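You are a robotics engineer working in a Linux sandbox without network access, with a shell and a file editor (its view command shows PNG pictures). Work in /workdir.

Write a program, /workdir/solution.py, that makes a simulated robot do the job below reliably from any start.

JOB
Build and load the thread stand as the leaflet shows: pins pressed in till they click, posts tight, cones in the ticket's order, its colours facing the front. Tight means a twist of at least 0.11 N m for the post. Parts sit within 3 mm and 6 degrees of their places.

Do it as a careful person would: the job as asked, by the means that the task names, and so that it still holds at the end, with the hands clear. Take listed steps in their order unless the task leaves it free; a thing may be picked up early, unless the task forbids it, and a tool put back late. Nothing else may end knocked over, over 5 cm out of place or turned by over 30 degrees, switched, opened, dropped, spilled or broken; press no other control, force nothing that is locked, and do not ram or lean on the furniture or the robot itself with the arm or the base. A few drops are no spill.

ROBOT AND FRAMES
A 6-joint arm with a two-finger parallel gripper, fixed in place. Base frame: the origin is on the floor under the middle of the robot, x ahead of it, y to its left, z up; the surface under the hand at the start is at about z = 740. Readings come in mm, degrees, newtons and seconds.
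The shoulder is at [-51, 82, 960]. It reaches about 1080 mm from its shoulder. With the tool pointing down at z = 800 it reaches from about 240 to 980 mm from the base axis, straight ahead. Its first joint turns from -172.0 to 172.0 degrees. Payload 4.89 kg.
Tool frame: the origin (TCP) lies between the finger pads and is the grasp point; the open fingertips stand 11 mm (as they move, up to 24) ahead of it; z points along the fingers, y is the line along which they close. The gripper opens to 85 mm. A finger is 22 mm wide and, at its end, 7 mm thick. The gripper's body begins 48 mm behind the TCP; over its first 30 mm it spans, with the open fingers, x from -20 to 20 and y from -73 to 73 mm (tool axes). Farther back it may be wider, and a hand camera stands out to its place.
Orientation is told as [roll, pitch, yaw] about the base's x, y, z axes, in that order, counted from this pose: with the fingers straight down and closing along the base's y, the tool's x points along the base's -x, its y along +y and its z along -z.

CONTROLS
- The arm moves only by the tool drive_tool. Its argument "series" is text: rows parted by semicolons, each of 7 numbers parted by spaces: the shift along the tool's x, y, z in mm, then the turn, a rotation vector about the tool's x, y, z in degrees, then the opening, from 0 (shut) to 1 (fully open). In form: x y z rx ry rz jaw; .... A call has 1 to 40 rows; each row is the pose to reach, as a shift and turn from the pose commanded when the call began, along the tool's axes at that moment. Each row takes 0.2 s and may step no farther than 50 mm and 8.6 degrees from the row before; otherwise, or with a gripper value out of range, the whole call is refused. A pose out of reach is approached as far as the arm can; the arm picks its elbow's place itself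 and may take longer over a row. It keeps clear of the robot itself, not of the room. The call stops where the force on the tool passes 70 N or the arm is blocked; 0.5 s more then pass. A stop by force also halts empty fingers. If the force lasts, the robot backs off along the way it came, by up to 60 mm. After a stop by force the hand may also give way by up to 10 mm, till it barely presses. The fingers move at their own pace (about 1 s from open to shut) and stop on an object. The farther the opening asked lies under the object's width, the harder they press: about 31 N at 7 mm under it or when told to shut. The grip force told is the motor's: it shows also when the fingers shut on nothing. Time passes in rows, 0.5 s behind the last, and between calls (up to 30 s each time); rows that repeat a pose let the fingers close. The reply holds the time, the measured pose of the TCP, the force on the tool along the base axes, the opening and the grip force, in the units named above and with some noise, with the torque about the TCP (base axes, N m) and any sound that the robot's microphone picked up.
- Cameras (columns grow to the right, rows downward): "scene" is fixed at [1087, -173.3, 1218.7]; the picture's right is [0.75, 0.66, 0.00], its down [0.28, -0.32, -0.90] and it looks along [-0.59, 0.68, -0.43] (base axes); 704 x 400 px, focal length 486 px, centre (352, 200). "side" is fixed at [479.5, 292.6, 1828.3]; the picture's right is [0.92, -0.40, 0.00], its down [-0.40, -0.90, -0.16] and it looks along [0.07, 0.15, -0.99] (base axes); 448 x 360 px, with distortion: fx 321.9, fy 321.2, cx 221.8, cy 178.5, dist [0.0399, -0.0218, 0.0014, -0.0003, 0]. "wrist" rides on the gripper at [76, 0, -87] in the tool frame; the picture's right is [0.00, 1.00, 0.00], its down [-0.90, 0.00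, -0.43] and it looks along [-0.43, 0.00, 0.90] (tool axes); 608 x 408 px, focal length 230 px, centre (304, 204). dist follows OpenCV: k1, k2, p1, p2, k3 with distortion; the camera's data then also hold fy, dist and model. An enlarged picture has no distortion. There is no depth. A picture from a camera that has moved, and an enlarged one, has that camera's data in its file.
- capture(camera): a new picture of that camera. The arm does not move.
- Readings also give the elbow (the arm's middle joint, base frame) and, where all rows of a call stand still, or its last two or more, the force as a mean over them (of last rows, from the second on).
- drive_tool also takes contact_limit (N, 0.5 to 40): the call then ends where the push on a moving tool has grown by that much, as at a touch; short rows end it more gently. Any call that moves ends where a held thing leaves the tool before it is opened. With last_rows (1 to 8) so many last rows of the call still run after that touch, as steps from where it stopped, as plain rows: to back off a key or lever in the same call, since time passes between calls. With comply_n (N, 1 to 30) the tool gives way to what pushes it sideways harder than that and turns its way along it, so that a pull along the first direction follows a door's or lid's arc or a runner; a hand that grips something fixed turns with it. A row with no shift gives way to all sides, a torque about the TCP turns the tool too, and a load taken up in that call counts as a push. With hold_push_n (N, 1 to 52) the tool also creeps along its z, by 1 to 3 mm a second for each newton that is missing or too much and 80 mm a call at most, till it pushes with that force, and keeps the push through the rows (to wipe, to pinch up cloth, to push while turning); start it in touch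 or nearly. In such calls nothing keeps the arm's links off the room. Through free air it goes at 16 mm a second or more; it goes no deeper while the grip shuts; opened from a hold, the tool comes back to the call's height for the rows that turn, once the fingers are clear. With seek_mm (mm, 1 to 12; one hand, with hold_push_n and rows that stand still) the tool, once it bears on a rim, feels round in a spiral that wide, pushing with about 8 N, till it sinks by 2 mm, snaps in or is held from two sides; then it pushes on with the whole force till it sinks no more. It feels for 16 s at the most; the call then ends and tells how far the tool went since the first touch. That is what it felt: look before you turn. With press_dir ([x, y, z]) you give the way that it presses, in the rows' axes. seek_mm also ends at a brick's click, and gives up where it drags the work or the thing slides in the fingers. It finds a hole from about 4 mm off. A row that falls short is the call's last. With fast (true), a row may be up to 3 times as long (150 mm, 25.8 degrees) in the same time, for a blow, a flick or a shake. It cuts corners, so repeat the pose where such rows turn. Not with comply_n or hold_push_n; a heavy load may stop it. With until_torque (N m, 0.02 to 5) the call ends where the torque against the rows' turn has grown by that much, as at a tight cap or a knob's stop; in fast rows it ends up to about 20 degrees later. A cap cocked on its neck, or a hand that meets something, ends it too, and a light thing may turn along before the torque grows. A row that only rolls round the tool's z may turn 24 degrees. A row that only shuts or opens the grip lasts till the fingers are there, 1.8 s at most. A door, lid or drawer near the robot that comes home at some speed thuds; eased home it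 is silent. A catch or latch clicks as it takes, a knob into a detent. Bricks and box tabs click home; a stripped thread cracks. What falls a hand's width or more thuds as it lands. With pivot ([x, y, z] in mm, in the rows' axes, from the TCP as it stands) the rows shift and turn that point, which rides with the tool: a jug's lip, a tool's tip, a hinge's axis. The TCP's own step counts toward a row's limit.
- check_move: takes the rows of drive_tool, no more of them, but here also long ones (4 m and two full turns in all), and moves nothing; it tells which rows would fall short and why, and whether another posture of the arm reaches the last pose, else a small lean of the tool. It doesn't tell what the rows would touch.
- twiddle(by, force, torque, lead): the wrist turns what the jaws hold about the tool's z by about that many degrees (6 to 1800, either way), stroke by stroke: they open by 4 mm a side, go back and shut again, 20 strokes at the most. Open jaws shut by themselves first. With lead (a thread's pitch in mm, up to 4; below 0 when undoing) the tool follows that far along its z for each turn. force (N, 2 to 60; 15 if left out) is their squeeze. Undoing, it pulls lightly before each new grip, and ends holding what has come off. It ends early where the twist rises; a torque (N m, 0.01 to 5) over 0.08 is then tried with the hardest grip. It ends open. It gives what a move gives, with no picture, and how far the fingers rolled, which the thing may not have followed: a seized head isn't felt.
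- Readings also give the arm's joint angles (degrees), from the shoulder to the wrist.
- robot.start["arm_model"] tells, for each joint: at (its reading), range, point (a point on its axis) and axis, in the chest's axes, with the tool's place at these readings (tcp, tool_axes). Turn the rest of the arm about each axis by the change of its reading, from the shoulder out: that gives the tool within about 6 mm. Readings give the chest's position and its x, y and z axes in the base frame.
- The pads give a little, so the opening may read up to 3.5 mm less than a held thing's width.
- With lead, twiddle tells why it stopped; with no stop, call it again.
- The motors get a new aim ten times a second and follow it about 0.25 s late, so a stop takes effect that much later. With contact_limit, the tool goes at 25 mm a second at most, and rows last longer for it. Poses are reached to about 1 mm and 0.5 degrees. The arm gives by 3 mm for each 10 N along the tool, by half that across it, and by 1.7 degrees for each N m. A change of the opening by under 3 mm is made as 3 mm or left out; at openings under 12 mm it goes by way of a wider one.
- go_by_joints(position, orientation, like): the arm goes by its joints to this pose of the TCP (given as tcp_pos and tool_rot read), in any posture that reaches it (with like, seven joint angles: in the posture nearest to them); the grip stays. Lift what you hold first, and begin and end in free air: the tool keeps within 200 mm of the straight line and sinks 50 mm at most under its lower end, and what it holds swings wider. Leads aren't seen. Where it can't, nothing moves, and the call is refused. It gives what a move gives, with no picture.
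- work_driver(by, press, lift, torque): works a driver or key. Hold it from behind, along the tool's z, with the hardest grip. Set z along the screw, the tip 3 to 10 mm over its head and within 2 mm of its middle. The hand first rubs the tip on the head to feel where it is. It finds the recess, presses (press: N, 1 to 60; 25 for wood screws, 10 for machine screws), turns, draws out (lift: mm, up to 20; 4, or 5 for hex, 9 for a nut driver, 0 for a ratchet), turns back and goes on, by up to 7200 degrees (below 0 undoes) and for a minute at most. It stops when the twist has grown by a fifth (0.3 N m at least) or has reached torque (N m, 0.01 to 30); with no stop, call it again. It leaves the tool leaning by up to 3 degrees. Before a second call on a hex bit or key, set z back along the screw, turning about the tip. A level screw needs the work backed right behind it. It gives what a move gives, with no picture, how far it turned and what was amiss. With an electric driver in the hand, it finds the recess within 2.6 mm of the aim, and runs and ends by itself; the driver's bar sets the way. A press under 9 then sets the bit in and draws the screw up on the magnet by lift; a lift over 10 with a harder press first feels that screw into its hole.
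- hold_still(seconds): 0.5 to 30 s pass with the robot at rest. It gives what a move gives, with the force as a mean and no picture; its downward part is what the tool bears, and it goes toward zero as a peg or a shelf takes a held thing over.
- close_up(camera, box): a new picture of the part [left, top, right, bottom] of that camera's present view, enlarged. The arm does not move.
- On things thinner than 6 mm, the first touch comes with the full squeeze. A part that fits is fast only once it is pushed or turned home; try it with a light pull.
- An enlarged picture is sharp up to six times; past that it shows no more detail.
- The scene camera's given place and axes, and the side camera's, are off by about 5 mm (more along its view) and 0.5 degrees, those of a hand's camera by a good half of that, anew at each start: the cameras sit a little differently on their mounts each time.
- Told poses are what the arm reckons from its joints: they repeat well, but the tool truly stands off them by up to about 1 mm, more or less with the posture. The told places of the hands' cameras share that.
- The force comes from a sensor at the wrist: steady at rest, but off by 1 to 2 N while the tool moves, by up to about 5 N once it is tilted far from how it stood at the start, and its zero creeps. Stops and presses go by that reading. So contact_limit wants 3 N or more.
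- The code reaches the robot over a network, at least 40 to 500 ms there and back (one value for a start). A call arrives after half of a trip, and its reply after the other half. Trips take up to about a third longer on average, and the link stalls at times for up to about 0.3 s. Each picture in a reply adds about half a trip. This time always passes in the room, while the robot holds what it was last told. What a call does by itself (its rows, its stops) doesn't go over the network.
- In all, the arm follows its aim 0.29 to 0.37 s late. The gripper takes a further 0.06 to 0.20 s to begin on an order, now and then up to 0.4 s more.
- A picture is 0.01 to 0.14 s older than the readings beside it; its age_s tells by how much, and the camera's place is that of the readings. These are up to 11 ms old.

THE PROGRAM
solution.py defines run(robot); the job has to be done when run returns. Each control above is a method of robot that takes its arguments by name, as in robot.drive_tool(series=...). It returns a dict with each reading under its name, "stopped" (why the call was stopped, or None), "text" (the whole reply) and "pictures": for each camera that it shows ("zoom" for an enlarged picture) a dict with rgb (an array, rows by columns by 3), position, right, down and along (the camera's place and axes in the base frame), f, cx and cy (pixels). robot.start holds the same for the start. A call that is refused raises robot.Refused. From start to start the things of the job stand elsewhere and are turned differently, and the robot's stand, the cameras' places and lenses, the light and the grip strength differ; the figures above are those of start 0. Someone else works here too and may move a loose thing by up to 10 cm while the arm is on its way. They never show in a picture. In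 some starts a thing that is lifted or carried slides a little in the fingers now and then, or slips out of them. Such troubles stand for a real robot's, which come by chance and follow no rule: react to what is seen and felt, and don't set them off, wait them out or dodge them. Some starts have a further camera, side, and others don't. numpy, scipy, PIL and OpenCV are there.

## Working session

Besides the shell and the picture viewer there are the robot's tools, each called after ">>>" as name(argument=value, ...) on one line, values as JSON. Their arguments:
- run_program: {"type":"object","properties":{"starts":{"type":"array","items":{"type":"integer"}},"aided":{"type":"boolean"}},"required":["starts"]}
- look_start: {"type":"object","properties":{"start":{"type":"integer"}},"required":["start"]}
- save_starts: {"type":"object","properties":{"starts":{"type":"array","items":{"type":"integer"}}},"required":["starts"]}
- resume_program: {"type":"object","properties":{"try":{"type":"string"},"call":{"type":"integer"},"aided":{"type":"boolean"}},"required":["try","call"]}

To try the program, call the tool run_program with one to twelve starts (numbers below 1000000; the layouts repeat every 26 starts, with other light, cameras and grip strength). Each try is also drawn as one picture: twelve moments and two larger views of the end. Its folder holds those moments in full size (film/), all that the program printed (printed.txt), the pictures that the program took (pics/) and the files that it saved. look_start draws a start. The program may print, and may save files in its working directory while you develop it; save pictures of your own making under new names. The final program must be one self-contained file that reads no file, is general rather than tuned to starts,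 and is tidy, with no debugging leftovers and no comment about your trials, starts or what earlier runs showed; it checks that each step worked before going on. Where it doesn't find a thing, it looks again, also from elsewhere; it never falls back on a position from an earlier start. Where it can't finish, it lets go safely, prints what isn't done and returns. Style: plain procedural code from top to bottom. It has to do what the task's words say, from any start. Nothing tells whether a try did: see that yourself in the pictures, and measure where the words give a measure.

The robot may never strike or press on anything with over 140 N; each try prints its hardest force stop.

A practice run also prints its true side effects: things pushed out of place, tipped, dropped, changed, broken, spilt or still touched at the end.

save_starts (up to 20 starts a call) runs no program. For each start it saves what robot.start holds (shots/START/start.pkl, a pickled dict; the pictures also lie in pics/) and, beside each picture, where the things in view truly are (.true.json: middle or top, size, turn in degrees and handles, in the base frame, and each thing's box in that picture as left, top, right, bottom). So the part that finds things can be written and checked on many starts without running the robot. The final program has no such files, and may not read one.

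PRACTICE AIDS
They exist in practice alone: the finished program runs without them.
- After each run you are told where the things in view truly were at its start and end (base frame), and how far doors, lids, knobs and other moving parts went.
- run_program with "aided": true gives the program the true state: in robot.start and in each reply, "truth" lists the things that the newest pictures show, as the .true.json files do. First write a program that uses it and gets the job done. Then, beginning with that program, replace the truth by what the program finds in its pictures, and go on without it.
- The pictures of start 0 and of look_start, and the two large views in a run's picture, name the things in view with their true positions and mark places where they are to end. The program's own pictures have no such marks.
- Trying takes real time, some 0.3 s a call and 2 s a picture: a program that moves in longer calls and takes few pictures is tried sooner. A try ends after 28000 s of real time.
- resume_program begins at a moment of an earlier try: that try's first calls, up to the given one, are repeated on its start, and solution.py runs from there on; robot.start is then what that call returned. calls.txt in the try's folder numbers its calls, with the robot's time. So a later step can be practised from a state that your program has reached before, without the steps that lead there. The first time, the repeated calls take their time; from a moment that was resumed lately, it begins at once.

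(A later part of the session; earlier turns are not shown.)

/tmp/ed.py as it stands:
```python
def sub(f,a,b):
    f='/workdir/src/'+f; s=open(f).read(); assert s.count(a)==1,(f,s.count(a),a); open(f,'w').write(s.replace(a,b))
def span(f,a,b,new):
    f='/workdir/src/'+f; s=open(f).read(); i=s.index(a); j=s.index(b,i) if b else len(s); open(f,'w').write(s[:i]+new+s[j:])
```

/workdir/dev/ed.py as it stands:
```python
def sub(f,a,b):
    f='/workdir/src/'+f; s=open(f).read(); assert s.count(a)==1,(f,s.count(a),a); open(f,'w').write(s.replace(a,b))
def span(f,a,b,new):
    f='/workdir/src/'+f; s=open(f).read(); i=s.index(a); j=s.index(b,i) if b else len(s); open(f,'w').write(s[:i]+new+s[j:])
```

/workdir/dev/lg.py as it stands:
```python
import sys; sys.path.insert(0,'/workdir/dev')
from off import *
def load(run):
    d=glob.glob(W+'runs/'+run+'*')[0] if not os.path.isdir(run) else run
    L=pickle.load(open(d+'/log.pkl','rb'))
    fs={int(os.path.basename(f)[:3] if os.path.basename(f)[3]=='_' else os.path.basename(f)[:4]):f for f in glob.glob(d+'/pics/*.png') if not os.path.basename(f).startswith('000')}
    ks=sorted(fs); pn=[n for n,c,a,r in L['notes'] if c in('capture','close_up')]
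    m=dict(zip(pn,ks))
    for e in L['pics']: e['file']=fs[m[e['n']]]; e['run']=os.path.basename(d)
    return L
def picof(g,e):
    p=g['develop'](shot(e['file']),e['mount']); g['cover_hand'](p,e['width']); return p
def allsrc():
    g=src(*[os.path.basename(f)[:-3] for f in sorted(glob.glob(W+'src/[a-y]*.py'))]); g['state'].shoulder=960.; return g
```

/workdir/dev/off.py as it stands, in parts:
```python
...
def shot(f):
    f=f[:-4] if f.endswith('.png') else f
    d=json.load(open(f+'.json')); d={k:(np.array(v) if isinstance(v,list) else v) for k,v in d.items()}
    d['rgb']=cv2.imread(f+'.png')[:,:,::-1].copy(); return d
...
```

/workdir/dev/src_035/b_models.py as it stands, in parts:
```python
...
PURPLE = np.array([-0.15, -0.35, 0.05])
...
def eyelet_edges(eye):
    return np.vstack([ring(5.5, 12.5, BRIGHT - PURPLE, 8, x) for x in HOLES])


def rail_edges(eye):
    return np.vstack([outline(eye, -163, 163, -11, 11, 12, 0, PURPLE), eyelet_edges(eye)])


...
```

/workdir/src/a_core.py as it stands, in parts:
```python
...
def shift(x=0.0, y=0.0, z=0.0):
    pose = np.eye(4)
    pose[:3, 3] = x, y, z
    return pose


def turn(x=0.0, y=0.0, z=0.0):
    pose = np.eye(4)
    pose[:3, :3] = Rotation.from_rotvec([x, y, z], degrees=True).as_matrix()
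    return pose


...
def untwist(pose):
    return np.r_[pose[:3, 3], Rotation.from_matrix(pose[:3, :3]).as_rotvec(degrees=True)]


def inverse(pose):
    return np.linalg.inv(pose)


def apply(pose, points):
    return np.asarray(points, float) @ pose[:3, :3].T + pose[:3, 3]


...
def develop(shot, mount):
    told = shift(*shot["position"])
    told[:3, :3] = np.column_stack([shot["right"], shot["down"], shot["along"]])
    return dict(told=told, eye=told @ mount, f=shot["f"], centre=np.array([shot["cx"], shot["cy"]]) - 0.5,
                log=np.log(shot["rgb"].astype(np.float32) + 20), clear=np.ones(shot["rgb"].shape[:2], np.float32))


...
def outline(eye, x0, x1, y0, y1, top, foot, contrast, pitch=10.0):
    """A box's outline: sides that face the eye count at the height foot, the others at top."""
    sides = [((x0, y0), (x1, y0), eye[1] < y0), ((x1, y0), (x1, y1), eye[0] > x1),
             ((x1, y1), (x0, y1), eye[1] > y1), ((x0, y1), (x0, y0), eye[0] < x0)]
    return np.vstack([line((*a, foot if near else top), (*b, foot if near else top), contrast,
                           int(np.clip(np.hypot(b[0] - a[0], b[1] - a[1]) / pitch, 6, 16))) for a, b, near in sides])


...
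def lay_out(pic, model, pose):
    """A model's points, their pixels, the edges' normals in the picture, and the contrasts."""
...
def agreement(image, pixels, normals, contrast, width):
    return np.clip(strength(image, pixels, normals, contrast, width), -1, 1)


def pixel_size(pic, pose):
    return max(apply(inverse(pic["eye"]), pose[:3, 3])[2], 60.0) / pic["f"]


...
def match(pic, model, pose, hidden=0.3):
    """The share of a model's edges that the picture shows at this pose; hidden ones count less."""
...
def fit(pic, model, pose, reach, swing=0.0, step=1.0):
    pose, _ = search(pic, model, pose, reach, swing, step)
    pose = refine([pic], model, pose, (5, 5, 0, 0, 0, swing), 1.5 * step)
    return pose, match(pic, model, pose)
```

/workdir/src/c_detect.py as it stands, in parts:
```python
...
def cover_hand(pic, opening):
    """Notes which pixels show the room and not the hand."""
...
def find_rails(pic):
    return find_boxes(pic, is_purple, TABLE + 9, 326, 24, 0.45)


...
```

```bash
cd /workdir && cat > /tmp/e.py <<'E'
import sys,time; sys.path.insert(0,'/workdir/dev')
from lg import *
g=allsrc(); st=g['state']; g['dbg']=lambda *a:0
globals().update({k:v for k,v in g.items() if not k.startswith('__')})
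R=shift(646,408,740)@turn(z=-44); ims=[]
for n in (437,472):
    f=W+f'runs/046_start105/pics/{n}_wrist.png'
    pic=develop(shot(f),np.eye(4)); cover_hand(pic,85 if n<470 else 40)
    P,s=fit(pic,rail_edges,R,10,3,2.0 if n<470 else .7); _,px,nm,c=lay_out(pic,rail_edges,P); w=max(1.5,0.6/pixel_size(pic,P))
    a=agreement(cv2.GaussianBlur(pic['log'],(0,0),.5*w),px,nm,c,w); print(n,s,np.round(untwist(inverse(R)@P),1),'\n',np.round(a,1).tolist())
    im=cv2.resize(cv2.imread(f),None,fx=3,fy=3,interpolation=cv2.INTER_CUBIC)
    for p,v in zip(px,a): cv2.circle(im,tuple(int(x) for x in (p+.5)*3),2,(0,255,0) if v>.6 else (0,0,255),-1)
    ims.append(im[250:520,380:1180] if n<470 else cv2.rotate(im[:1100,780:1050],cv2.ROTATE_90_CLOCKWISE)[:,300:])
cv2.imwrite('/tmp/m.png',np.vstack(ims))
for run,R in (('046_start105',R),('037_start24',shift(695,606,740)@turn(z=-44))):
  for f in sorted(glob.glob(W+f'runs/{run}/pics/*_wrist.png'))[1:]:
    n=int(os.path.basename(f)[:3]); pic=develop(shot(f),np.eye(4)); cover_hand(pic,85)
    if pic['eye'][2,3]<1085 or n>(436 if '105' in run else 375): continue
    r=[(np.round(apply(inverse(R),P[:3,3])[:2]).astype(int).tolist(),round(float(s),2)) for P,s in (fit(pic,rail_edges,p,10,3,2.0) for p in find_rails(pic))]
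    if r: print(n,*r,end=';')
  print()
E
python3 /tmp/e.py
```

```text
437 0.6386120104888471 [ 2.8 -2.5  0.   0.   0.   0.3] 
 [0.5, 0.4, 0.5, 0.6, 0.5, 0.5, 0.6, 0.5, 0.5, 0.5, 0.3, 0.4, 0.5, 0.4, 0.5, 0.6, 0.6, 0.7, 0.8, 0.8, 0.8, 0.8, 0.5, 0.2, 0.2, 0.0, -0.0, 0.2, 0.1, 0.2, 0.3, 0.1, 0.2, 0.3, 0.1, 0.1, 0.3, 0.3, 0.4, 0.4, 0.4, 0.3, 0.4, 0.5, 0.8, 1.0, 1.0, 1.0, 1.0, 1.0, 0.9, 0.7, 1.0, 1.0, 1.0, 1.0, 1.0, 1.0, 1.0, 1.0, 1.0, 1.0, 1.0, 1.0, 0.9, 1.0, 1.0, 1.0, 1.0, 1.0, 1.0, 0.9, 0.8, 1.0, 1.0, 1.0]
472 0.32975684754162277 [ 0.3 -1.2  0.   0.   0.   0.4] 
 [0.0, 0.0, 0.2, 0.2, 0.1, 0.1, 0.5, 0.3, 0.1, 0.2, 0.2, 0.5, 0.6, 0.7, 0.7, 0.8, 0.7, 0.8, 0.8, 0.8, 0.8, 0.7, 1.0, 0.2, 0.3, 0.2, 0.1, -0.0, -0.1, -0.1, -0.2, -0.4, -0.5, -0.3, -0.3, -0.2, 0.0, 0.0, 0.0, 0.0, 0.0, 0.0, 0.0, 0.0, -0.7, 1.0, 0.0, -0.0, -0.0, 0.1, 0.7, -0.9, 0.3, 1.0, 0.5, 0.2, 0.2, 1.0, 0.9, -0.4, 1.0, 1.0, 1.0, 1.0, 1.0, 1.0, 1.0, 1.0, 1.0, 1.0, 1.0, 0.4, 0.6, 1.0, 1.0, 1.0]
6 ([5, -1], 0.85) ([151, 0], 0.33);12 ([3, -3], 0.7);15 ([2, -3], 0.72);18 ([-126, -3], 0.58) ([26, -3], 0.35);23 ([1, -1], 0.89);28 ([66, -1], 0.61) ([-78, -2], 0.24);60 ([3, -1], 0.95);85 ([66, -1], 0.68) ([-78, -1], 0.31);110 ([4, -1], 0.92);124 ([2, -2], 0.86);126 ([2, -2], 0.86);172 ([4, -1], 0.81);194 ([-25, -1], 0.36) ([128, -1], 0.56);208 ([1, -2], 0.88);210 ([2, -2], 0.87);247 ([4, -1], 0.83);275 ([2, 0], 0.85);311 ([3, 0], 0.81);347 ([37, 0], 0.36);371 ([0, -2], 0.88) ([-151, -3], 0.27);393 ([0, -1], 0.93) ([-210, -3], 0.23);411 ([-64, -2], 0.75) ([90, -2], 0.31);434 ([2, -2], 0.87);
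3 ([-6, 0], 0.88);7 ([-2, 0], 0.84);10 ([62, -1], 0.63) ([-122, -3], 0.51);15 ([-4, -2], 0.89);20 ([-8, 2], 0.92) ([146, 4], 0.25);52 ([-7, 1], 0.9) ([202, 3], 0.2);79 ([-7, 1], 0.91) ([138, 3], 0.28);104 ([-9, 1], 0.83);127 ([53, 2], 0.69);150 ([-7, 2], 0.88) ([178, 4], 0.35);180 ([62, 3], 0.29) ([-85, 1], 0.34);209 ([22, -2], 0.38);264 ([-7, 2], 0.89) ([139, 3], 0.33);317 ([29, -1], 0.37) ([-124, -3], 0.49);370 ([-3, 0], 0.89);373 ([-3, 1], 0.82);
```

View /tmp/m.png

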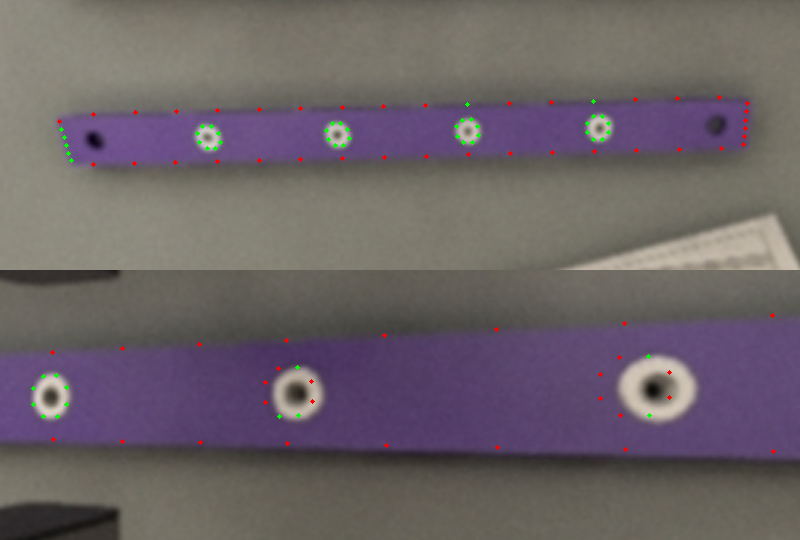

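```bash
cd /workdir && python3 - <<'E'
import sys; sys.path.insert(0,'dev')
from ed import *
sub('b_models.py','''    return np.vstack([outline(eye, -163, 163, -11, 11, 12, 0, PURPLE), eyelet_edges(eye)])''','''    """The rail stands out by its hue alone, for the shade beside it may be as dark."""
    return np.vstack([outline(eye, -163, 163, -11, 11, 12, 0, PURPLE - PURPLE.mean()), eyelet_edges(eye)])''')
E
cat > /tmp/f.py <<'E'
import sys,time; sys.path.insert(0,'/workdir/dev')
from lg import *
g=allsrc(); st=g['state']; g['dbg']=lambda *a:0
globals().update({k:v for k,v in g.items() if not k.startswith('__')})
good=[];bad=[];fetchs=[];first=[]
runs=sorted(glob.glob(W+'runs/03[568]_*')+glob.glob(W+'runs/044_*'))[int(sys.argv[1])::2]
for d in runs:
    L=load(d); best=0
    for i,e in enumerate(L['pics']):
        if 'wrist' not in e['file'] or e['hand'][2,3]<990 or not e['truth']: continue
        T=[t for t in e['truth'] if t['name']=='guide rail']
        pic=picof(g,e); top=0
        for p in find_rails(pic)[:3]:
            P,s=fit(pic,rail_edges,p,10,3,2.0); s1=match(pic,rail_edges,P,1)
            ok=T and np.hypot(*(P[:2,3]-T[0]['centre'][:2]))<12
            (good if ok else bad).append((round(float(s1),2),round(float(s),2),d[-6:],e['n']))
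            if ok: top=max(top,s1)
        if e['n']<25: best=max(best,top)
        nx=L['pics'][i+1] if i+1<len(L['pics']) else {}
        if nx.get('tag')=='locate' and nx['kind']=='rail': fetchs.append(round(float(top),2))
    first.append(round(float(best),2))
print('bad',sorted(bad)[-5:],len(bad)); print('good pct',np.percentile([x[0] for x in good],[5,25,50,75]),len(good)); print('fetch',sorted(fetchs)); print('survey',sorted(first))
E
(OMP_NUM_THREADS=1 python3 /tmp/f.py 0 > /tmp/f0.txt 2>&1 &); OMP_NUM_THREADS=1 python3 /tmp/f.py 1; sleep 20; cat /tmp/f0.txt; python3 /tmp/c.py
```

```text
bad [(0.64, 0.64, 'tart85', 65), (0.64, 0.67, 'tart85', 14), (0.65, 0.65, 'tart24', 8), (0.66, 0.72, 'tart24', 146), (0.66, 0.73, 'tart83', 41)] 109
good pct [0.6165 0.8225 0.94   0.97  ] 154
fetch [0.91, 0.94, 0.94, 0.95, 0.95, 0.95, 0.97, 0.97, 0.98]
survey [0.93, 0.94, 0.95, 0.96, 0.96, 0.96, 0.97, 0.97, 0.98, 0.99, 0.99]
bad [(0.64, 0.68, 'tart82', 16), (0.65, 0.65, 'tart80', 61), (0.66, 0.71, 'tart82', 81), (0.66, 0.81, 'tart84', 61), (0.68, 0.76, 'tart50', 185)] 103
good pct [0.617 0.86  0.96  0.98 ] 158
fetch [0.95, 0.95, 0.96, 0.97, 0.97, 0.98, 0.98, 0.98, 0.99, 0.99]
survey [0.93, 0.95, 0.96, 0.97, 0.97, 0.98, 0.98, 0.98, 0.99, 0.99, 0.99]
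440 0.05378385526535112 (np.float64(0.6804710739547711), np.float64(0.9136754537433037), -62)
446 0.0 (np.float64(0.5522251749035931), np.float64(0.9467557097483021), -62)
472 0.0 (np.float64(0.6178073153167065), np.float64(0.8790049653276142), 62)
moved (np.float64(0.5971752376730243), np.float64(0.9671394296989284), 62)
rail own [0.84 0.85 0.86 0.88 0.91 0.91 0.91 0.95] 43 aliased [1.19 1.19 1.2  1.21 1.21 1.22 1.22 1.22] 59
ticket own [0.84 0.84 0.84 0.84 0.84 0.85 0.85 0.86] 33 aliased [1.06 1.14 1.19 1.24 1.34 1.42 1.43 1.46] 24
```

```bash
cd /workdir && ls && wc -l src/* && cat src/c_detect.py
```

```text
build.py
dev
m.py
mont.py
pics
pr.sh
runs
shots
solution.py
src
start0
tab.py
  225 src/a_core.py
  168 src/b_models.py
  173 src/c_detect.py
  134 src/d_world.py
  193 src/e_motion.py
  107 src/f_survey.py
  326 src/g_lost.py
  316 src/h_handle.py
  353 src/i_steps.py
   30 src/z_debug.py
 2025 total
# ---------------------------------------------------------------- finding things in wide pictures

CELL = 2.0
CAMERA = shift(76, 0, -87) @ turn(y=-25.47) @ turn(z=90)


def cover_hand(pic, opening):
    """Notes which pixels show the room and not the hand."""
    clear = np.ones(pic["log"].shape[:2], np.uint8)
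    for bead in np.vstack([finger_beads(opening), [(0, 0, -66, 20), (0, -15, -66, 20), (0, 15, -66, 20)]]):
        local = apply(inverse(CAMERA), bead[:3])
        if local[2] > 20:
            middle = pic["centre"] + pic["f"] * local[:2] / local[2]
            size = pic["f"] * (bead[3] + 2) * np.linalg.norm(local) / local[2] ** 2
            cv2.circle(clear, tuple(int(v) for v in middle), int(size), 0, -1)
    pic["clear"] = clear.astype(np.float32)


def in_view(pic, points):
    """Whether the picture shows these places well: steeply from above and not behind the hand."""
    away = points - pic["eye"][:3, 3]
    steep = np.linalg.norm(away[..., :2], axis=-1) < -1.2 * away[..., 2]
    return steep & (sample(pic["clear"], project(pic, points)) > 0.99)


def plan_view(pic, z):
    """The picture laid flat on the level z: each cell's place, colour against the table's, and validity."""
    ticks = np.arange(-1.2, 1.2, CELL / (pic["eye"][2, 3] - TABLE)) * (pic["eye"][2, 3] - TABLE)
    x, y = np.meshgrid(ticks + pic["eye"][0, 3], ticks + pic["eye"][1, 3])
    places = np.dstack([x, y, 0 * x + z])
    valid = in_view(pic, places)
    colours = np.nan_to_num(sample(pic["log"], project(pic, places)))
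    if "table" not in pic:
        shown = colours[valid]
        pic["table"] = np.median(shown[shown.mean(1) < np.percentile(shown.mean(1), 70)], axis=0)
    return places, (colours - pic["table"]) * valid[..., None], valid


def is_white(tint):
    return (tint.min(-1) > 0.25) & (np.ptp(tint, axis=-1) < 0.3)


def is_wood(tint):
    return (tint[..., 0] - tint[..., 1] > 0.15) & (tint[..., 1] - tint[..., 2] > 0.1) & (tint[..., 1] - tint[..., 2] < 0.62)


def is_purple(tint):
    return (tint[..., 2] - tint[..., 1] > 0.28) & (tint[..., 0] - tint[..., 1] > 0.08)


def is_black(tint):
    return (tint.max(-1) < -0.3) & (np.ptp(tint, axis=-1) < 0.25)


def peaks(scores, least, spacing):
    """Rows and columns of the local maxima over least, best first."""
    scores, found = scores.copy(), []
    while scores.max() > least and len(found) < 8:
        y, x = np.unravel_index(scores.argmax(), scores.shape)
        found.append((y, x))
        cv2.circle(scores, (int(x), int(y)), int(spacing / CELL), -1.0, -1)
    return found


def disc_mean(image, outer, inner=-1.0):
    ticks = np.arange(-int(outer / CELL) - 1, int(outer / CELL) + 2) * CELL
    radius = np.hypot(*np.meshgrid(ticks, ticks))
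    kernel = ((radius <= outer) & (radius > inner)).astype(np.float32)
    return cv2.filter2D(image.astype(np.float32), -1, kernel / kernel.sum())


def find_boxes(pic, colour, z, length, width, least):
    """Rough poses of rectangles of this colour and size on the level z."""
    places, tint, _ = plan_view(pic, z)
    mask = colour(tint).astype(np.float32)
    size = len(mask)
    inner = (int(length / CELL) | 1, int(width / CELL) | 1)
    outer = (inner[0] + 8, inner[1] + 8)
    rim = np.prod(outer) / np.prod(inner)
    best, angles = np.zeros_like(mask), np.zeros_like(mask)
    for angle in np.arange(0, 180, 3.0 if length > 300 else 6.0):
        rotation = cv2.getRotationMatrix2D((size / 2, size / 2), angle, 1)
        turned = cv2.warpAffine(mask, rotation, (size, size))
        within = cv2.blur(turned, inner)
        scores = within - (rim * cv2.blur(turned, outer) - within) / (rim - 1)
        scores = cv2.warpAffine(scores, rotation, (size, size), flags=cv2.WARP_INVERSE_MAP | cv2.INTER_LINEAR)
        angles[scores > best] = angle
        best = np.maximum(best, scores)
    return [shift(*places[cell][:2], TABLE) @ turn(z=angles[cell]) for cell in peaks(best, least, length / 2)]


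def find_bases(pic):
    return [shift(z=BASE_HEIGHT) @ pose @ turn(z=way) @ shift(y=9)
            for pose in find_boxes(pic, is_white, TABLE + BASE_HEIGHT, 340, 98, 0.45) for way in (0, 180)]


def find_holders(pic):
    return find_boxes(pic, is_wood, TABLE + 26, 200, 104, 0.45)


def find_stands(pic):
    return find_boxes(pic, is_wood, TABLE + 8, 80, 40, 0.35)


def find_rails(pic):
    return find_boxes(pic, is_purple, TABLE + 9, 326, 24, 0.45)


def find_seats(pic):
    places, tint, _ = plan_view(pic, TABLE + 4)
    black = is_black(tint)
    return [shift(*places[cell][:2], TABLE) for cell in peaks(disc_mean(black, 21) - disc_mean(black, 32, 25), 0.5, 35)]


def find_cones(pic):
    places, tint, _ = plan_view(pic, TABLE + 85)
    light = tint.min(-1)
    tube = disc_mean(light, 8, 5)
    scores = np.minimum(tube - disc_mean(light, 3), tube - disc_mean(light, 15, 10)) * (disc_mean(np.ptp(tint, axis=-1), 17, 10) > 0.15)
    return [shift(*places[cell][:2], TABLE) for cell in peaks(scores, 0.15, 35)]


def find_leaflets(pic):
    return [search(pic, leaflet_edges, pose_of(one("base")) @ shift(0, 240, -BASE_HEIGHT), 180, 40, 6.0)[0]]


# kind: how many there are, rough finder, edge model, search swing in degrees, least match
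KINDS = {"base": (1, find_bases, base_edges, 3, 0.74),
         "leaflet": (1, find_leaflets, leaflet_edges, 3, 0.5),
         "holder": (1, find_holders, holder_edges, 5, 0.62),
         "stand": (1, find_stands, stand_edges, 8, 0.62),
         "rail": (1, find_rails, rail_edges, 3, 0.7),
         "seat": (4, find_seats, seat_edges, 0, 0.7),
         "cone": (4, find_cones, cone_edges, 0, 0.68)}

LOOSE = ["holder", "stand", "rail", "seat", "cone"]


def chroma(colour):
    """A colour for comparing: its hue and saturation count more than its lightness."""
    return colour - 0.6 * colour.mean()


def thread_colour(pic, pose):
    points = np.vstack([ring(radius, 73, EITHER)[:, :3] for radius in (11, 13, 15)])
    return chroma(np.nanmedian(sample(pic["log"], project(pic, apply(pose, points))), axis=0) - pic["table"])


def patch_colours(pic, pose):
    """The four colours, from left to right, on the front of a ticket at this pose; None if it shows none."""
    def seen(points):
        return sample(pic["log"], project(pic, apply(pose, points)))

    paper = np.percentile(seen([(x, -1, 35) for x in range(-27, 28, 3)]), 70, axis=0)
    colours = [np.median(seen([(x + dx, -1, z) for dx in (-2.5, 0, 2.5) for z in (21, 24, 27)]), axis=0) - paper for x in PATCHES]
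    return [chroma(colour) for colour in colours] if sum(np.ptp(colour) > 0.2 for colour in colours) >= 3 else None


def pair_up(wanted, seen):
    """For each wanted colour, the index of the seen colour that goes with it."""
    return list(linear_sum_assignment(np.nan_to_num([[((a - b) ** 2).sum() for b in seen] for a in wanted]))[1])


def in_order(colours):
    return colours is not None and pair_up(state.order, colours) == [0, 1, 2, 3]


def detect(pic, kind):
    """The things of this kind that a wide picture shows."""
    _, finder, model, swing, least = KINDS[kind]
    fits = [fit(pic, model, pose, 10 if swing else 6, swing, 2.0) for pose in finder(pic)]
    return [dict(kind=kind, on=None, pose=pose, match=score, colour=thread_colour(pic, pose) if kind == "cone" else None)
            for pose, score in fits if score > least]
```

```bash
cd /workdir && cat src/h_handle.py
```

```text
# ---------------------------------------------------------------- taking a part that stands upright

# height: where on the part the pads pinch it; depth: how far ahead of the TCP that is;
# width: how wide it is there; open, loose: openings to approach it and to let it go;
# rise: from the grip up to free air; entry: from its place up to free air; match: least match from close by.
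GRIPS = {kind: SimpleNamespace(**dict(zip("height depth width open loose rise entry match".split(), values))) for kind, values in {
    "pin": (42, 5, 12, 34, 28, 52, 40, 0.65),
    "post": (140, 4, 21.7, 44, 38, 55, 55, 0.45),
    "seat": (11.5, 18, 24.6, 46, 34, 40, 64, 0.55),
    "cone": (50, 14, 39.2, 60, 48, 50, 62, 0.5),
    "rail": (6, 20, 22, 40, 34, 40, 30, 0.33),
    "ticket": (35, 15, 2, 22, 14, 40, 20, 0.45)}.items()}


def column(pose, rise):
    return [raised(pose, by) for by in np.linspace(0, rise, 2 + int(rise / 15))]


def best_of(options):
    """The worth and the rest of the best of these (worth, ...); chance decides between near equals."""
    return max(options, key=lambda option: option[0] + state.dice.normal(0, 0.1 + 0.3 * state.setbacks), default=(-np.inf, None))


def release_opening(kind, width):
    return max(GRIPS[kind].loose, width + 8)


def plan_place(kind, held, width, goal):
    """(worth, hand pose) of the best way to hold the part, gripped like this, at its goal."""
    options = []
    for angle in range(0, 360, {"rail": 180, "ticket": 360}.get(kind, 15)):
        pose = goal @ turn(z=angle) @ inverse(held)
        path = column(pose, GRIPS[kind].entry)
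        room = clearance(path, hand_beads(release_opening(kind, width))) if all(map(reachable, path)) else -np.inf
        if room > -3:
            options.append((min(room, 12) - abs(wrap(unfold(pose)[3] - base_yaw())) / 60, pose))
    return best_of(options)


def grasp_pose(kind, pose, yaw, lean, roll=0.0):
    """A slanted hand takes a low part a little higher, to keep the corners of its fingertips clear."""
    height = GRIPS[kind].height + (kind in ("seat", "rail")) * (0.14 * abs(lean) + 0.2 * abs(roll))
    return hand_pose(apply(pose, (0, 0, height)), yaw, lean) @ turn(x=roll) @ shift(z=-GRIPS[kind].depth)


def plan_grasp(part, goal):
    """The hand's yaw, lean and roll with most room, both where the part stands and where it goes; None if it has none.
    A slanted hand reaches farther."""
    kind, pose, grip = part["kind"], pose_of(part), GRIPS[part["kind"]]
    sight = beads(CAMERA[:3, 3] * 0.85, CAMERA[:3, 3] * 0.3 + [0, 0, grip.rise], 4) if kind in ROUND else np.zeros((0, 4))
    rolls = (0, 5, -5, 10, -10, 16, -16) if kind == "rail" else (0,)
    options = []
    for lean in (0, 7, 14, 21, 28, -10) + (35, 42, 49, 56) * (kind in ROUND):
        at_goal = 12 if kind == "ticket" else plan_place(kind, inverse(grasp_pose(kind, np.eye(4), 0, lean)), grip.width, goal)[0]
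        for angle, roll in itertools.product(range(0, 360, 15 if kind in ROUND else 180), rolls):
            yaw = angle + (base_yaw() if kind in ROUND else heading(pose[:2, 0]))
            path = column(grasp_pose(kind, pose, yaw, lean, roll), grip.rise + 10)
            room = clearance(path, hand_beads(grip.open), [part, part["on"]]) if all(map(reachable, path)) else -1
            if room > 0:
                room = min(room, clearance(path[-2:-1], np.vstack([BODY_BEADS, sight]), [part]) + 4)
                slant = abs(lean) / 5 + abs(roll) + abs(wrap(yaw - base_yaw())) / 90
                options.append((min(room, 11) + np.clip(at_goal, -20, 8) - slant, (yaw, lean, roll)))
    dbg("grasp", kind, *best_of(options))  #D
    return best_of(options)[1]


def locate(part):
    """Measures an upright part from close by. A long one that has been moved along itself still matches in part."""
    kind, pose = part["kind"], pose_of(part)
    if kind == "rail":
        pic = wide_picture()
    else:
        pic = close_picture(apply(pose, UPRIGHT_EDGES[kind](apply(inverse(pose), hand_now()[:3, 3]))[:, :3]))
    seen, score = fit(pic, UPRIGHT_EDGES[kind], pose, 12 if kind == "rail" else 5, 0 if kind in ROUND else 2, 0.7)
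    dbg_tag("locate", kind=kind, est=seen, guess=pose)  #D
    dbg("locate", kind, score, seen[:2, 3] - pose[:2, 3], dbg_err(kind, seen))  #D
    rivals = [] if kind in ROUND else [match(pic, UPRIGHT_EDGES[kind], seen @ shift(side * x)) for x in range(6, 120, 2) for side in (1, -1)]
    if score < GRIPS[kind].match or score + 0.02 < max(rivals, default=0):
        miss(part, f"the {kind} is not where it was seen")
    return seen


def miss(part, why):
    """After a first miss the bench is looked over again; after more, the part is searched for."""
    part["misses"] = part.get("misses", 0) + 1
    if state.setbacks:
        lose(part, pose_of(part))
    raise Trouble(why)


def pinch(part, pose, grasp, width, rise):
    """Comes down on the part that stands at this pose, shuts the fingers and lifts it."""
    kind, opening = part["kind"], state.opening
    if feel(grasp, 5.0) and hand_now()[2, 3] > grasp[2, 3] + 2.5:
        withdraw(rise)
        miss(part, f"the fingers met something on the way to the {kind}")
    held = inverse(hand_now()) @ pose
    held[1, 3] += (inverse(grasp) @ hand_now())[1, 3]
    set_opening(0.0 if width < 45 else width - 12)
    dbg("width", state.reply["grip_width"], state.reply["grasp_force"], state.reply["force"])  #D
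    if abs(state.reply["grip_width"] - width) > min(3.5, width / 2):
        set_opening(opening)
        withdraw(rise)
        miss(part, f"the fingers did not close on the {kind}")
    forget(part)
    state.held, state.opening = dict(part, on=None, pose=held, misses=0), 0.0
    move(raised(state.aim, rise), 10.0)


def take_upright(part, yaw, lean, roll):
    kind, grip, pose = part["kind"], GRIPS[part["kind"]], pose_of(part)
    travel(raised(grasp_pose(kind, pose, yaw, lean, roll), grip.rise), grip.open)
    seen = locate(part)
    grasp = grasp_pose(kind, seen, yaw + wrap(heading(seen[:2, 0]) - heading(pose[:2, 0])), lean, roll)
    move(raised(grasp, grip.rise - 5))
    pinch(part, seen, grasp, grip.width, grip.rise)


# ---------------------------------------------------------------- taking a fallen part and standing it up

# Where a round part may be pinched across its axis, best first: height and width.
WAISTS = {"pin": [(35, 12), (46, 12), (23, 12), (54, 12)], "post": [(86, 14), (108, 14), (62, 14), (140, 22)],
          "seat": [(12, 25), (2.5, 44)], "cone": [(38, 41), (57, 38.5)]}
# From which tilt a part comes upright by itself when it is let go.
RIGHTING = {"pin": 3, "post": 3, "seat": 45, "cone": 12, "rail": 0, "ticket": 0}
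# Where on the pads that may be: across, back from the tips, and how weak a hold it is.
PAD_POINTS = ((0, 13, 0), (4.5, 6.5, 0.4), (-4.5, 6.5, 0.4), (0, 3.7, 0.6), (7.3, 3.7, 1), (-7.3, 3.7, 1))
# A flat ticket is too thin for that: it is caught by the very tips, which then rub on what it lies on.
TIP_POINTS = ((0, 3, 0), (9.5, 2.5, 0), (-9.5, 2.5, 0))
MOST_SWING = 55.0


def pinches(kind, pose):
    """The ways to pinch a part that lies like this: (point, closing direction, width, drawback)."""
    if kind == "rail":
        ways = [((x, 0, 6), axis, width, abs(x) / 40) for x in (0, -45, 45, -100, 100, -145, 145)
                for axis, width in (((0, 1, 0), 22), ((0, 0, 1), 12))]
    elif kind == "ticket":
        ways = [((x, 0, z), (0, 1, 0), 2, 0) for x, z in ((0, 35), (0, 13), (-18, 24), (18, 24), (0, 41))]
        ways += [((0, 0, z), (1, 0, 0), 60, abs(z - 36) / 10) for z in (36, 27, 12)] + [((x, 0, 24), (0, 0, 1), 48, 3) for x in (0, -18, 18)]
    else:
        level = heading(pose[2, :2]) + 90
        ways = [((0, 0, z), turn(z=level + spin)[:3, 0], width, rank) for rank, (z, width) in enumerate(WAISTS[kind]) for spin in range(0, 180, 15)]
        ways += [(MIDDLES[kind], (0, 0, 1), 69, 1)] * (kind == "pin")
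    return [(apply(pose, point), side * pose[:3, :3] @ axis, width, drawback)
            for point, axis, width, drawback in ways for side in (1, -1)
            if abs(pose[2, :3] @ axis) < (0.2 if kind == "ticket" and width > 2 else 0.55)]


def swing_to_stand(held):
    """How far from the vertical the hand is when the part, held like this, is upright."""
    return 180 - tilt_of(held)


def fits_goal(kind, held, width, goal):
    """Whether a fallen part, gripped like this, can go straight to its place."""
    return kind in ("pin", "ticket") and swing_to_stand(held) < MOST_SWING + 3 and plan_place(kind, held, width, goal)[1] is not None


def can_roll(held):
    """Whether the rail is held wrong side up, but square and by an end, so that it can be rolled over on the holder."""
    return held[2, 2] > -0.3 and abs(held[2, 0]) < 0.2 and abs(inverse(held)[0, 3]) > 120


def plan_rescue(part, goal, slack):
    """(hand pose, width, opening) of the best grip on a fallen part: one with room, and if possible one that can stand it up."""
    kind, pose = part["kind"], pose_of(part)
    options = []
    for (point, closing, width, drawback), lean in itertools.product(pinches(kind, pose), (0, 20, -20, 35, -35, 45, -45)):
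        across = unit(np.cross(closing, (0, 0, -1)))
        hand = shift(*point)
        hand[:3, :3] = np.column_stack([across, closing, np.cross(across, closing)])
        thin = kind == "ticket" and width > 2
        opening = min(85, width + min(slack, 10 if thin else slack))
        shut, spread = finger_beads(width), hand_beads(opening)
        for x, z, weakness in TIP_POINTS if thin else PAD_POINTS:
            grasp = hand @ turn(y=lean) @ shift(-x, 0, z - finger_length(width))
            eased = raised(grasp, 3.5 * thin)
            room = clearance([eased], shut, [part], TABLE) if reachable(grasp) and reachable(raised(grasp, 90)) else -1
            room = min(room, clearance(column(eased, 90), spread, (), TABLE)) if room > 0 else room
            if room > 0:
                held = inverse(grasp) @ pose
                tilt_left = max(0, swing_to_stand(held) - MOST_SWING)
                ease = 3 * min(room + thin, 2) + 0.4 * min(clearance(column(raised(grasp, 8), 80), spread, [part], TABLE), 10)
                gain = 6 if tilt_left <= RIGHTING[kind] else 6 * can_roll(held) if kind == "rail" else -tilt_left / 20
                worth = ease + gain - drawback - weakness - abs(lean) / 50 - 6 * abs(closing[2])
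                options.append((worth + state.dice.normal(0, 0.3 * state.setbacks), (grasp, width, opening)))
    options.sort(key=lambda option: -option[0])
    return best_of([(worth + 4 * fits_goal(kind, inverse(plan[0]) @ pose, plan[1], goal), plan) for worth, plan in options[:16]])[1]


def lay_flat(part):
    """Sets a pin's or the ticket's pose level on what it lies on, if it does lie level."""
    kind, pose = part["kind"], pose_of(part)
    if kind in ("pin", "ticket") and abs(tilt_of(pose) - 90) < 5 and (kind == "pin" or abs(pose[2, 0]) < 0.09):
        lying = turn(z=heading(pose[:2, 2]) - 90) @ turn(x=-90) @ turn(z=180 * (pose[2, 1] > 0))
        flat = shift(*apply(pose, MIDDLES[kind])) @ lying @ shift(*-MIDDLES[kind])
        gaps = gap_to_all(apply(flat, MIDDLES[kind] + [(0, 0, -15), (0, 0, 15)]) + [0, 0, 2], [part]) - 2 - (6 if kind == "pin" else 1)
        if np.abs(gaps).max() < 3 and np.ptp(gaps) < 0.5:
            part["pose"] = raised(flat, -gaps.mean())


def plan_shove(part):
    """The hand's poses at the start and end of a push that takes the part to where there is more room; None if there is none."""
    kind = part["kind"]
    spheres = beads_at(pose_of(part), PART_BEADS[kind])
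    middle, options = spheres[:, :3].mean(0), []
    for angle, length in itertools.product(range(0, 360, 10), (20, 40) if kind == "ticket" else (20, 40, 80, 130)):
        way = turn(z=angle + heading(pose_of(part)[:2, 2 if kind in ROUND else 0]))[:3, 0]
        gaps = gap_to_things(spheres[:, :3] + [0, 0, 4] + np.outer(np.linspace(10, length, 6), way)[:, None], [part], 30.0) - spheres[:, 3]
        rear = spheres[np.argmin(spheres[:, :3] @ way - spheres[:, 3])]
        if gaps.min() < -2 or on_bench(middle + length * way) < -20:
            continue
        for twisted, aside in itertools.product((90, -90, 0, 180), (0, 6, -6)):
            tips = middle + [0, 0, 7] if kind == "ticket" else rear[:3] - way * (rear[3] + (12 if twisted % 180 else 16))
            start = hand_pose(tips + aside * np.cross(way, (0, 0, 1)), heading(way) + twisted) @ shift(z=2.5 - finger_length(0))
            path = column(start, 60) + between(start, shift(*way * (length + 5)) @ start, 15)
            room = clearance(path, hand_beads(0), [part], TABLE)
            if room > 0 and all(map(reachable, path)):
                options.append((gaps[-1].mean() + min(room, 3) - length / 60 - abs(aside) / 10, (start, path[-1])))
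    return best_of(options)[1]


def shove(part, start, end):
    """Pushes a part from behind; the ticket is drawn along under the fingertips."""
    dbg("shove", start[:3, 3], end[:3, 3])  #D
    travel(raised(start, 60), 0.0)
    lose(dict(part, misses=0), shift(*(end - start)[:3, 3]) @ pose_of(part))
    forget(part)
    if part["kind"] == "ticket":
        feel(raised(start, -12), 4.0, 2.0)
        drive([state.aim] * 5 + between(state.aim, raised(end, height_over(start)), 1.3), hold_push_n=6)
    elif not feel(start, 5.0):
        feel(end, 8.0)
    withdraw(30)


def take_fallen(part, goal):
    """Tells whether the part is then held so that it can go straight to its place. One that is hard to get at is first pushed free."""
    lay_flat(part)
    plan = plan_rescue(part, goal, 16) or plan_rescue(part, goal, 8)
    push = plan_shove(part) if plan is None or part.get("misses", 0) > 1 else None
    if push:
        shove(part, *push)
        return False
    if plan is None:
        raise Failure(f"the {part['kind']} lies where the fingers cannot get at it")
    grasp, width, opening = plan
    dbg("rescue", part["kind"], tilt_of(pose_of(part)), pose_of(part)[2, [1, 3]], "swing", 180 - tilt_of(grasp), swing_to_stand(inverse(grasp) @ pose_of(part)), width, (inverse(grasp) @ pose_of(part))[:3, 3])  #D
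    travel(raised(grasp, 50), opening)
    pinch(part, pose_of(part), grasp, width, 50)
    return fits_goal(part["kind"], state.held["pose"], width, goal)


def on_bench(point):
    """How far this point lies within the area over which the job's things were spread."""
    return cv2.pointPolygonTest(state.bench, (float(point[0]), float(point[1])), True)


def free_spots(size):
    """Places on the table with this much room round them, or nearly; near ones first."""
    spots = [apply(base_pose(), (u, v, -BASE_HEIGHT)) for u in range(-550, 450, 20) for v in range(-250, 250, 20)]
    spots = np.array([spot for spot in spots if on_bench(spot) > 30])
    worth = gap_to_things(spots, most=size) - np.linalg.norm(spots - state.aim[:3, 3], axis=1) / 25
    chosen = []
    for spot in spots[np.argsort(-worth)]:
        if len(chosen) < 14 and all(np.linalg.norm(spot - other) > 45 for other in chosen):
            chosen.append(spot)
    return chosen


def plan_rest(up, spots, opening, most_swing):
    """The hand's pose that rests the held part on one of these spots, with this side as near to the top as may be."""
    kind, held = state.held["kind"], state.held["pose"]
    swing, axes = np.degrees(np.arccos(np.clip(-up[2], -1, 1))), [unit(np.cross(up, (0, 0, -1)))]
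    if swing > 150:
        axes = [side * np.eye(3)[int(kind != "rail")] for side in (1, -1)]
    lay = kind == "pin" or (kind in ("post", "cone") and swing - MOST_SWING > RIGHTING[kind])
    swing = np.clip(swing - 90 * lay, -most_swing, most_swing)
    body, hand = beads_at(held, PART_BEADS[kind]), hand_beads(opening)
    options = []
    for spot, axis, yaw in itertools.product(spots, axes, range(0, 360, 20 if len(spots) > 1 else 5)):
        pose = hand_pose((0, 0, 0), yaw) @ turn(*swing * axis)
        height = max(spot[2] - lowest(beads_at(pose, body)), TABLE + 2 - lowest(beads_at(pose, hand)))
        pose = shift(*(spot - apply(pose @ held, MIDDLES[kind]))[:2], height) @ pose
        retakes = [hand_pose(spot + [0, 0, 43], heading(-side * (pose @ held)[:2, 2]), side * 45) for side in (1, -1)] if lay else [pose]
        retakes = list(filter(reachable, retakes))
        if retakes and all(map(reachable, column(pose, 110))):
            room = clearance(column(pose, 60) + retakes[:1] + [pose @ shift(z=-35)], hand, table=0)
            inside = min(0, *(on_bench(bead) for bead in apply(pose, body[[0, -1], :3]))) * (len(spots) > 1)
            if room > 2:
                options.append((min(room, 25) + min(clearance([pose], body, table=0), 45) + inside + spot[2] - lowest(beads_at(pose, body)), pose))
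    dbg("rest", kind, lay, swing, len(options), best_of(options)[0])  #D
    return best_of(options)[1]


def set_down():
    """Stands the held part on a free spot, or lays it there to be taken anew; the ticket is laid face up."""
    part, pose = state.held, None
    kind, held = part["kind"], part["pose"]
    opening = min(85, state.reply["grip_width"] + (22 if kind in ROUND else 12))
    up = -held[:3, 1] if kind == "ticket" else held[:3, 2]
    if kind == "rail":
        pose = plan_rest(up, [apply(pose_of(one("holder")), (0, 0, height_of("holder")))], opening, 72) if can_roll(held) else None
        up = min((side * face for face in held[:3, 1:3].T for side in (1, -1)), key=lambda face: face[2])
    if pose is None:
        pose = plan_rest(up, free_spots(90.0), opening, 70 if kind == "ticket" else MOST_SWING)
    if pose is None:
        raise Failure(f"there is no room to set the {kind} down")
    dbg("set down", kind, tilt_of(pose @ held), apply(inverse(base_pose()), pose[:3, 3]))  #D
    travel(raised(pose, 45))
    feel(raised(pose, -min(10, lowest(beads_at(pose, hand_beads(opening))) - TABLE - 2)), 4.0, 2.0)
    dbg("touch", hand_now()[2, 3] - pose[2, 3])  #D
    lose(part, hand_now() @ held)
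    set_opening(opening)
    move(within_reach(state.aim @ shift(z=-35)), 15.0)
```

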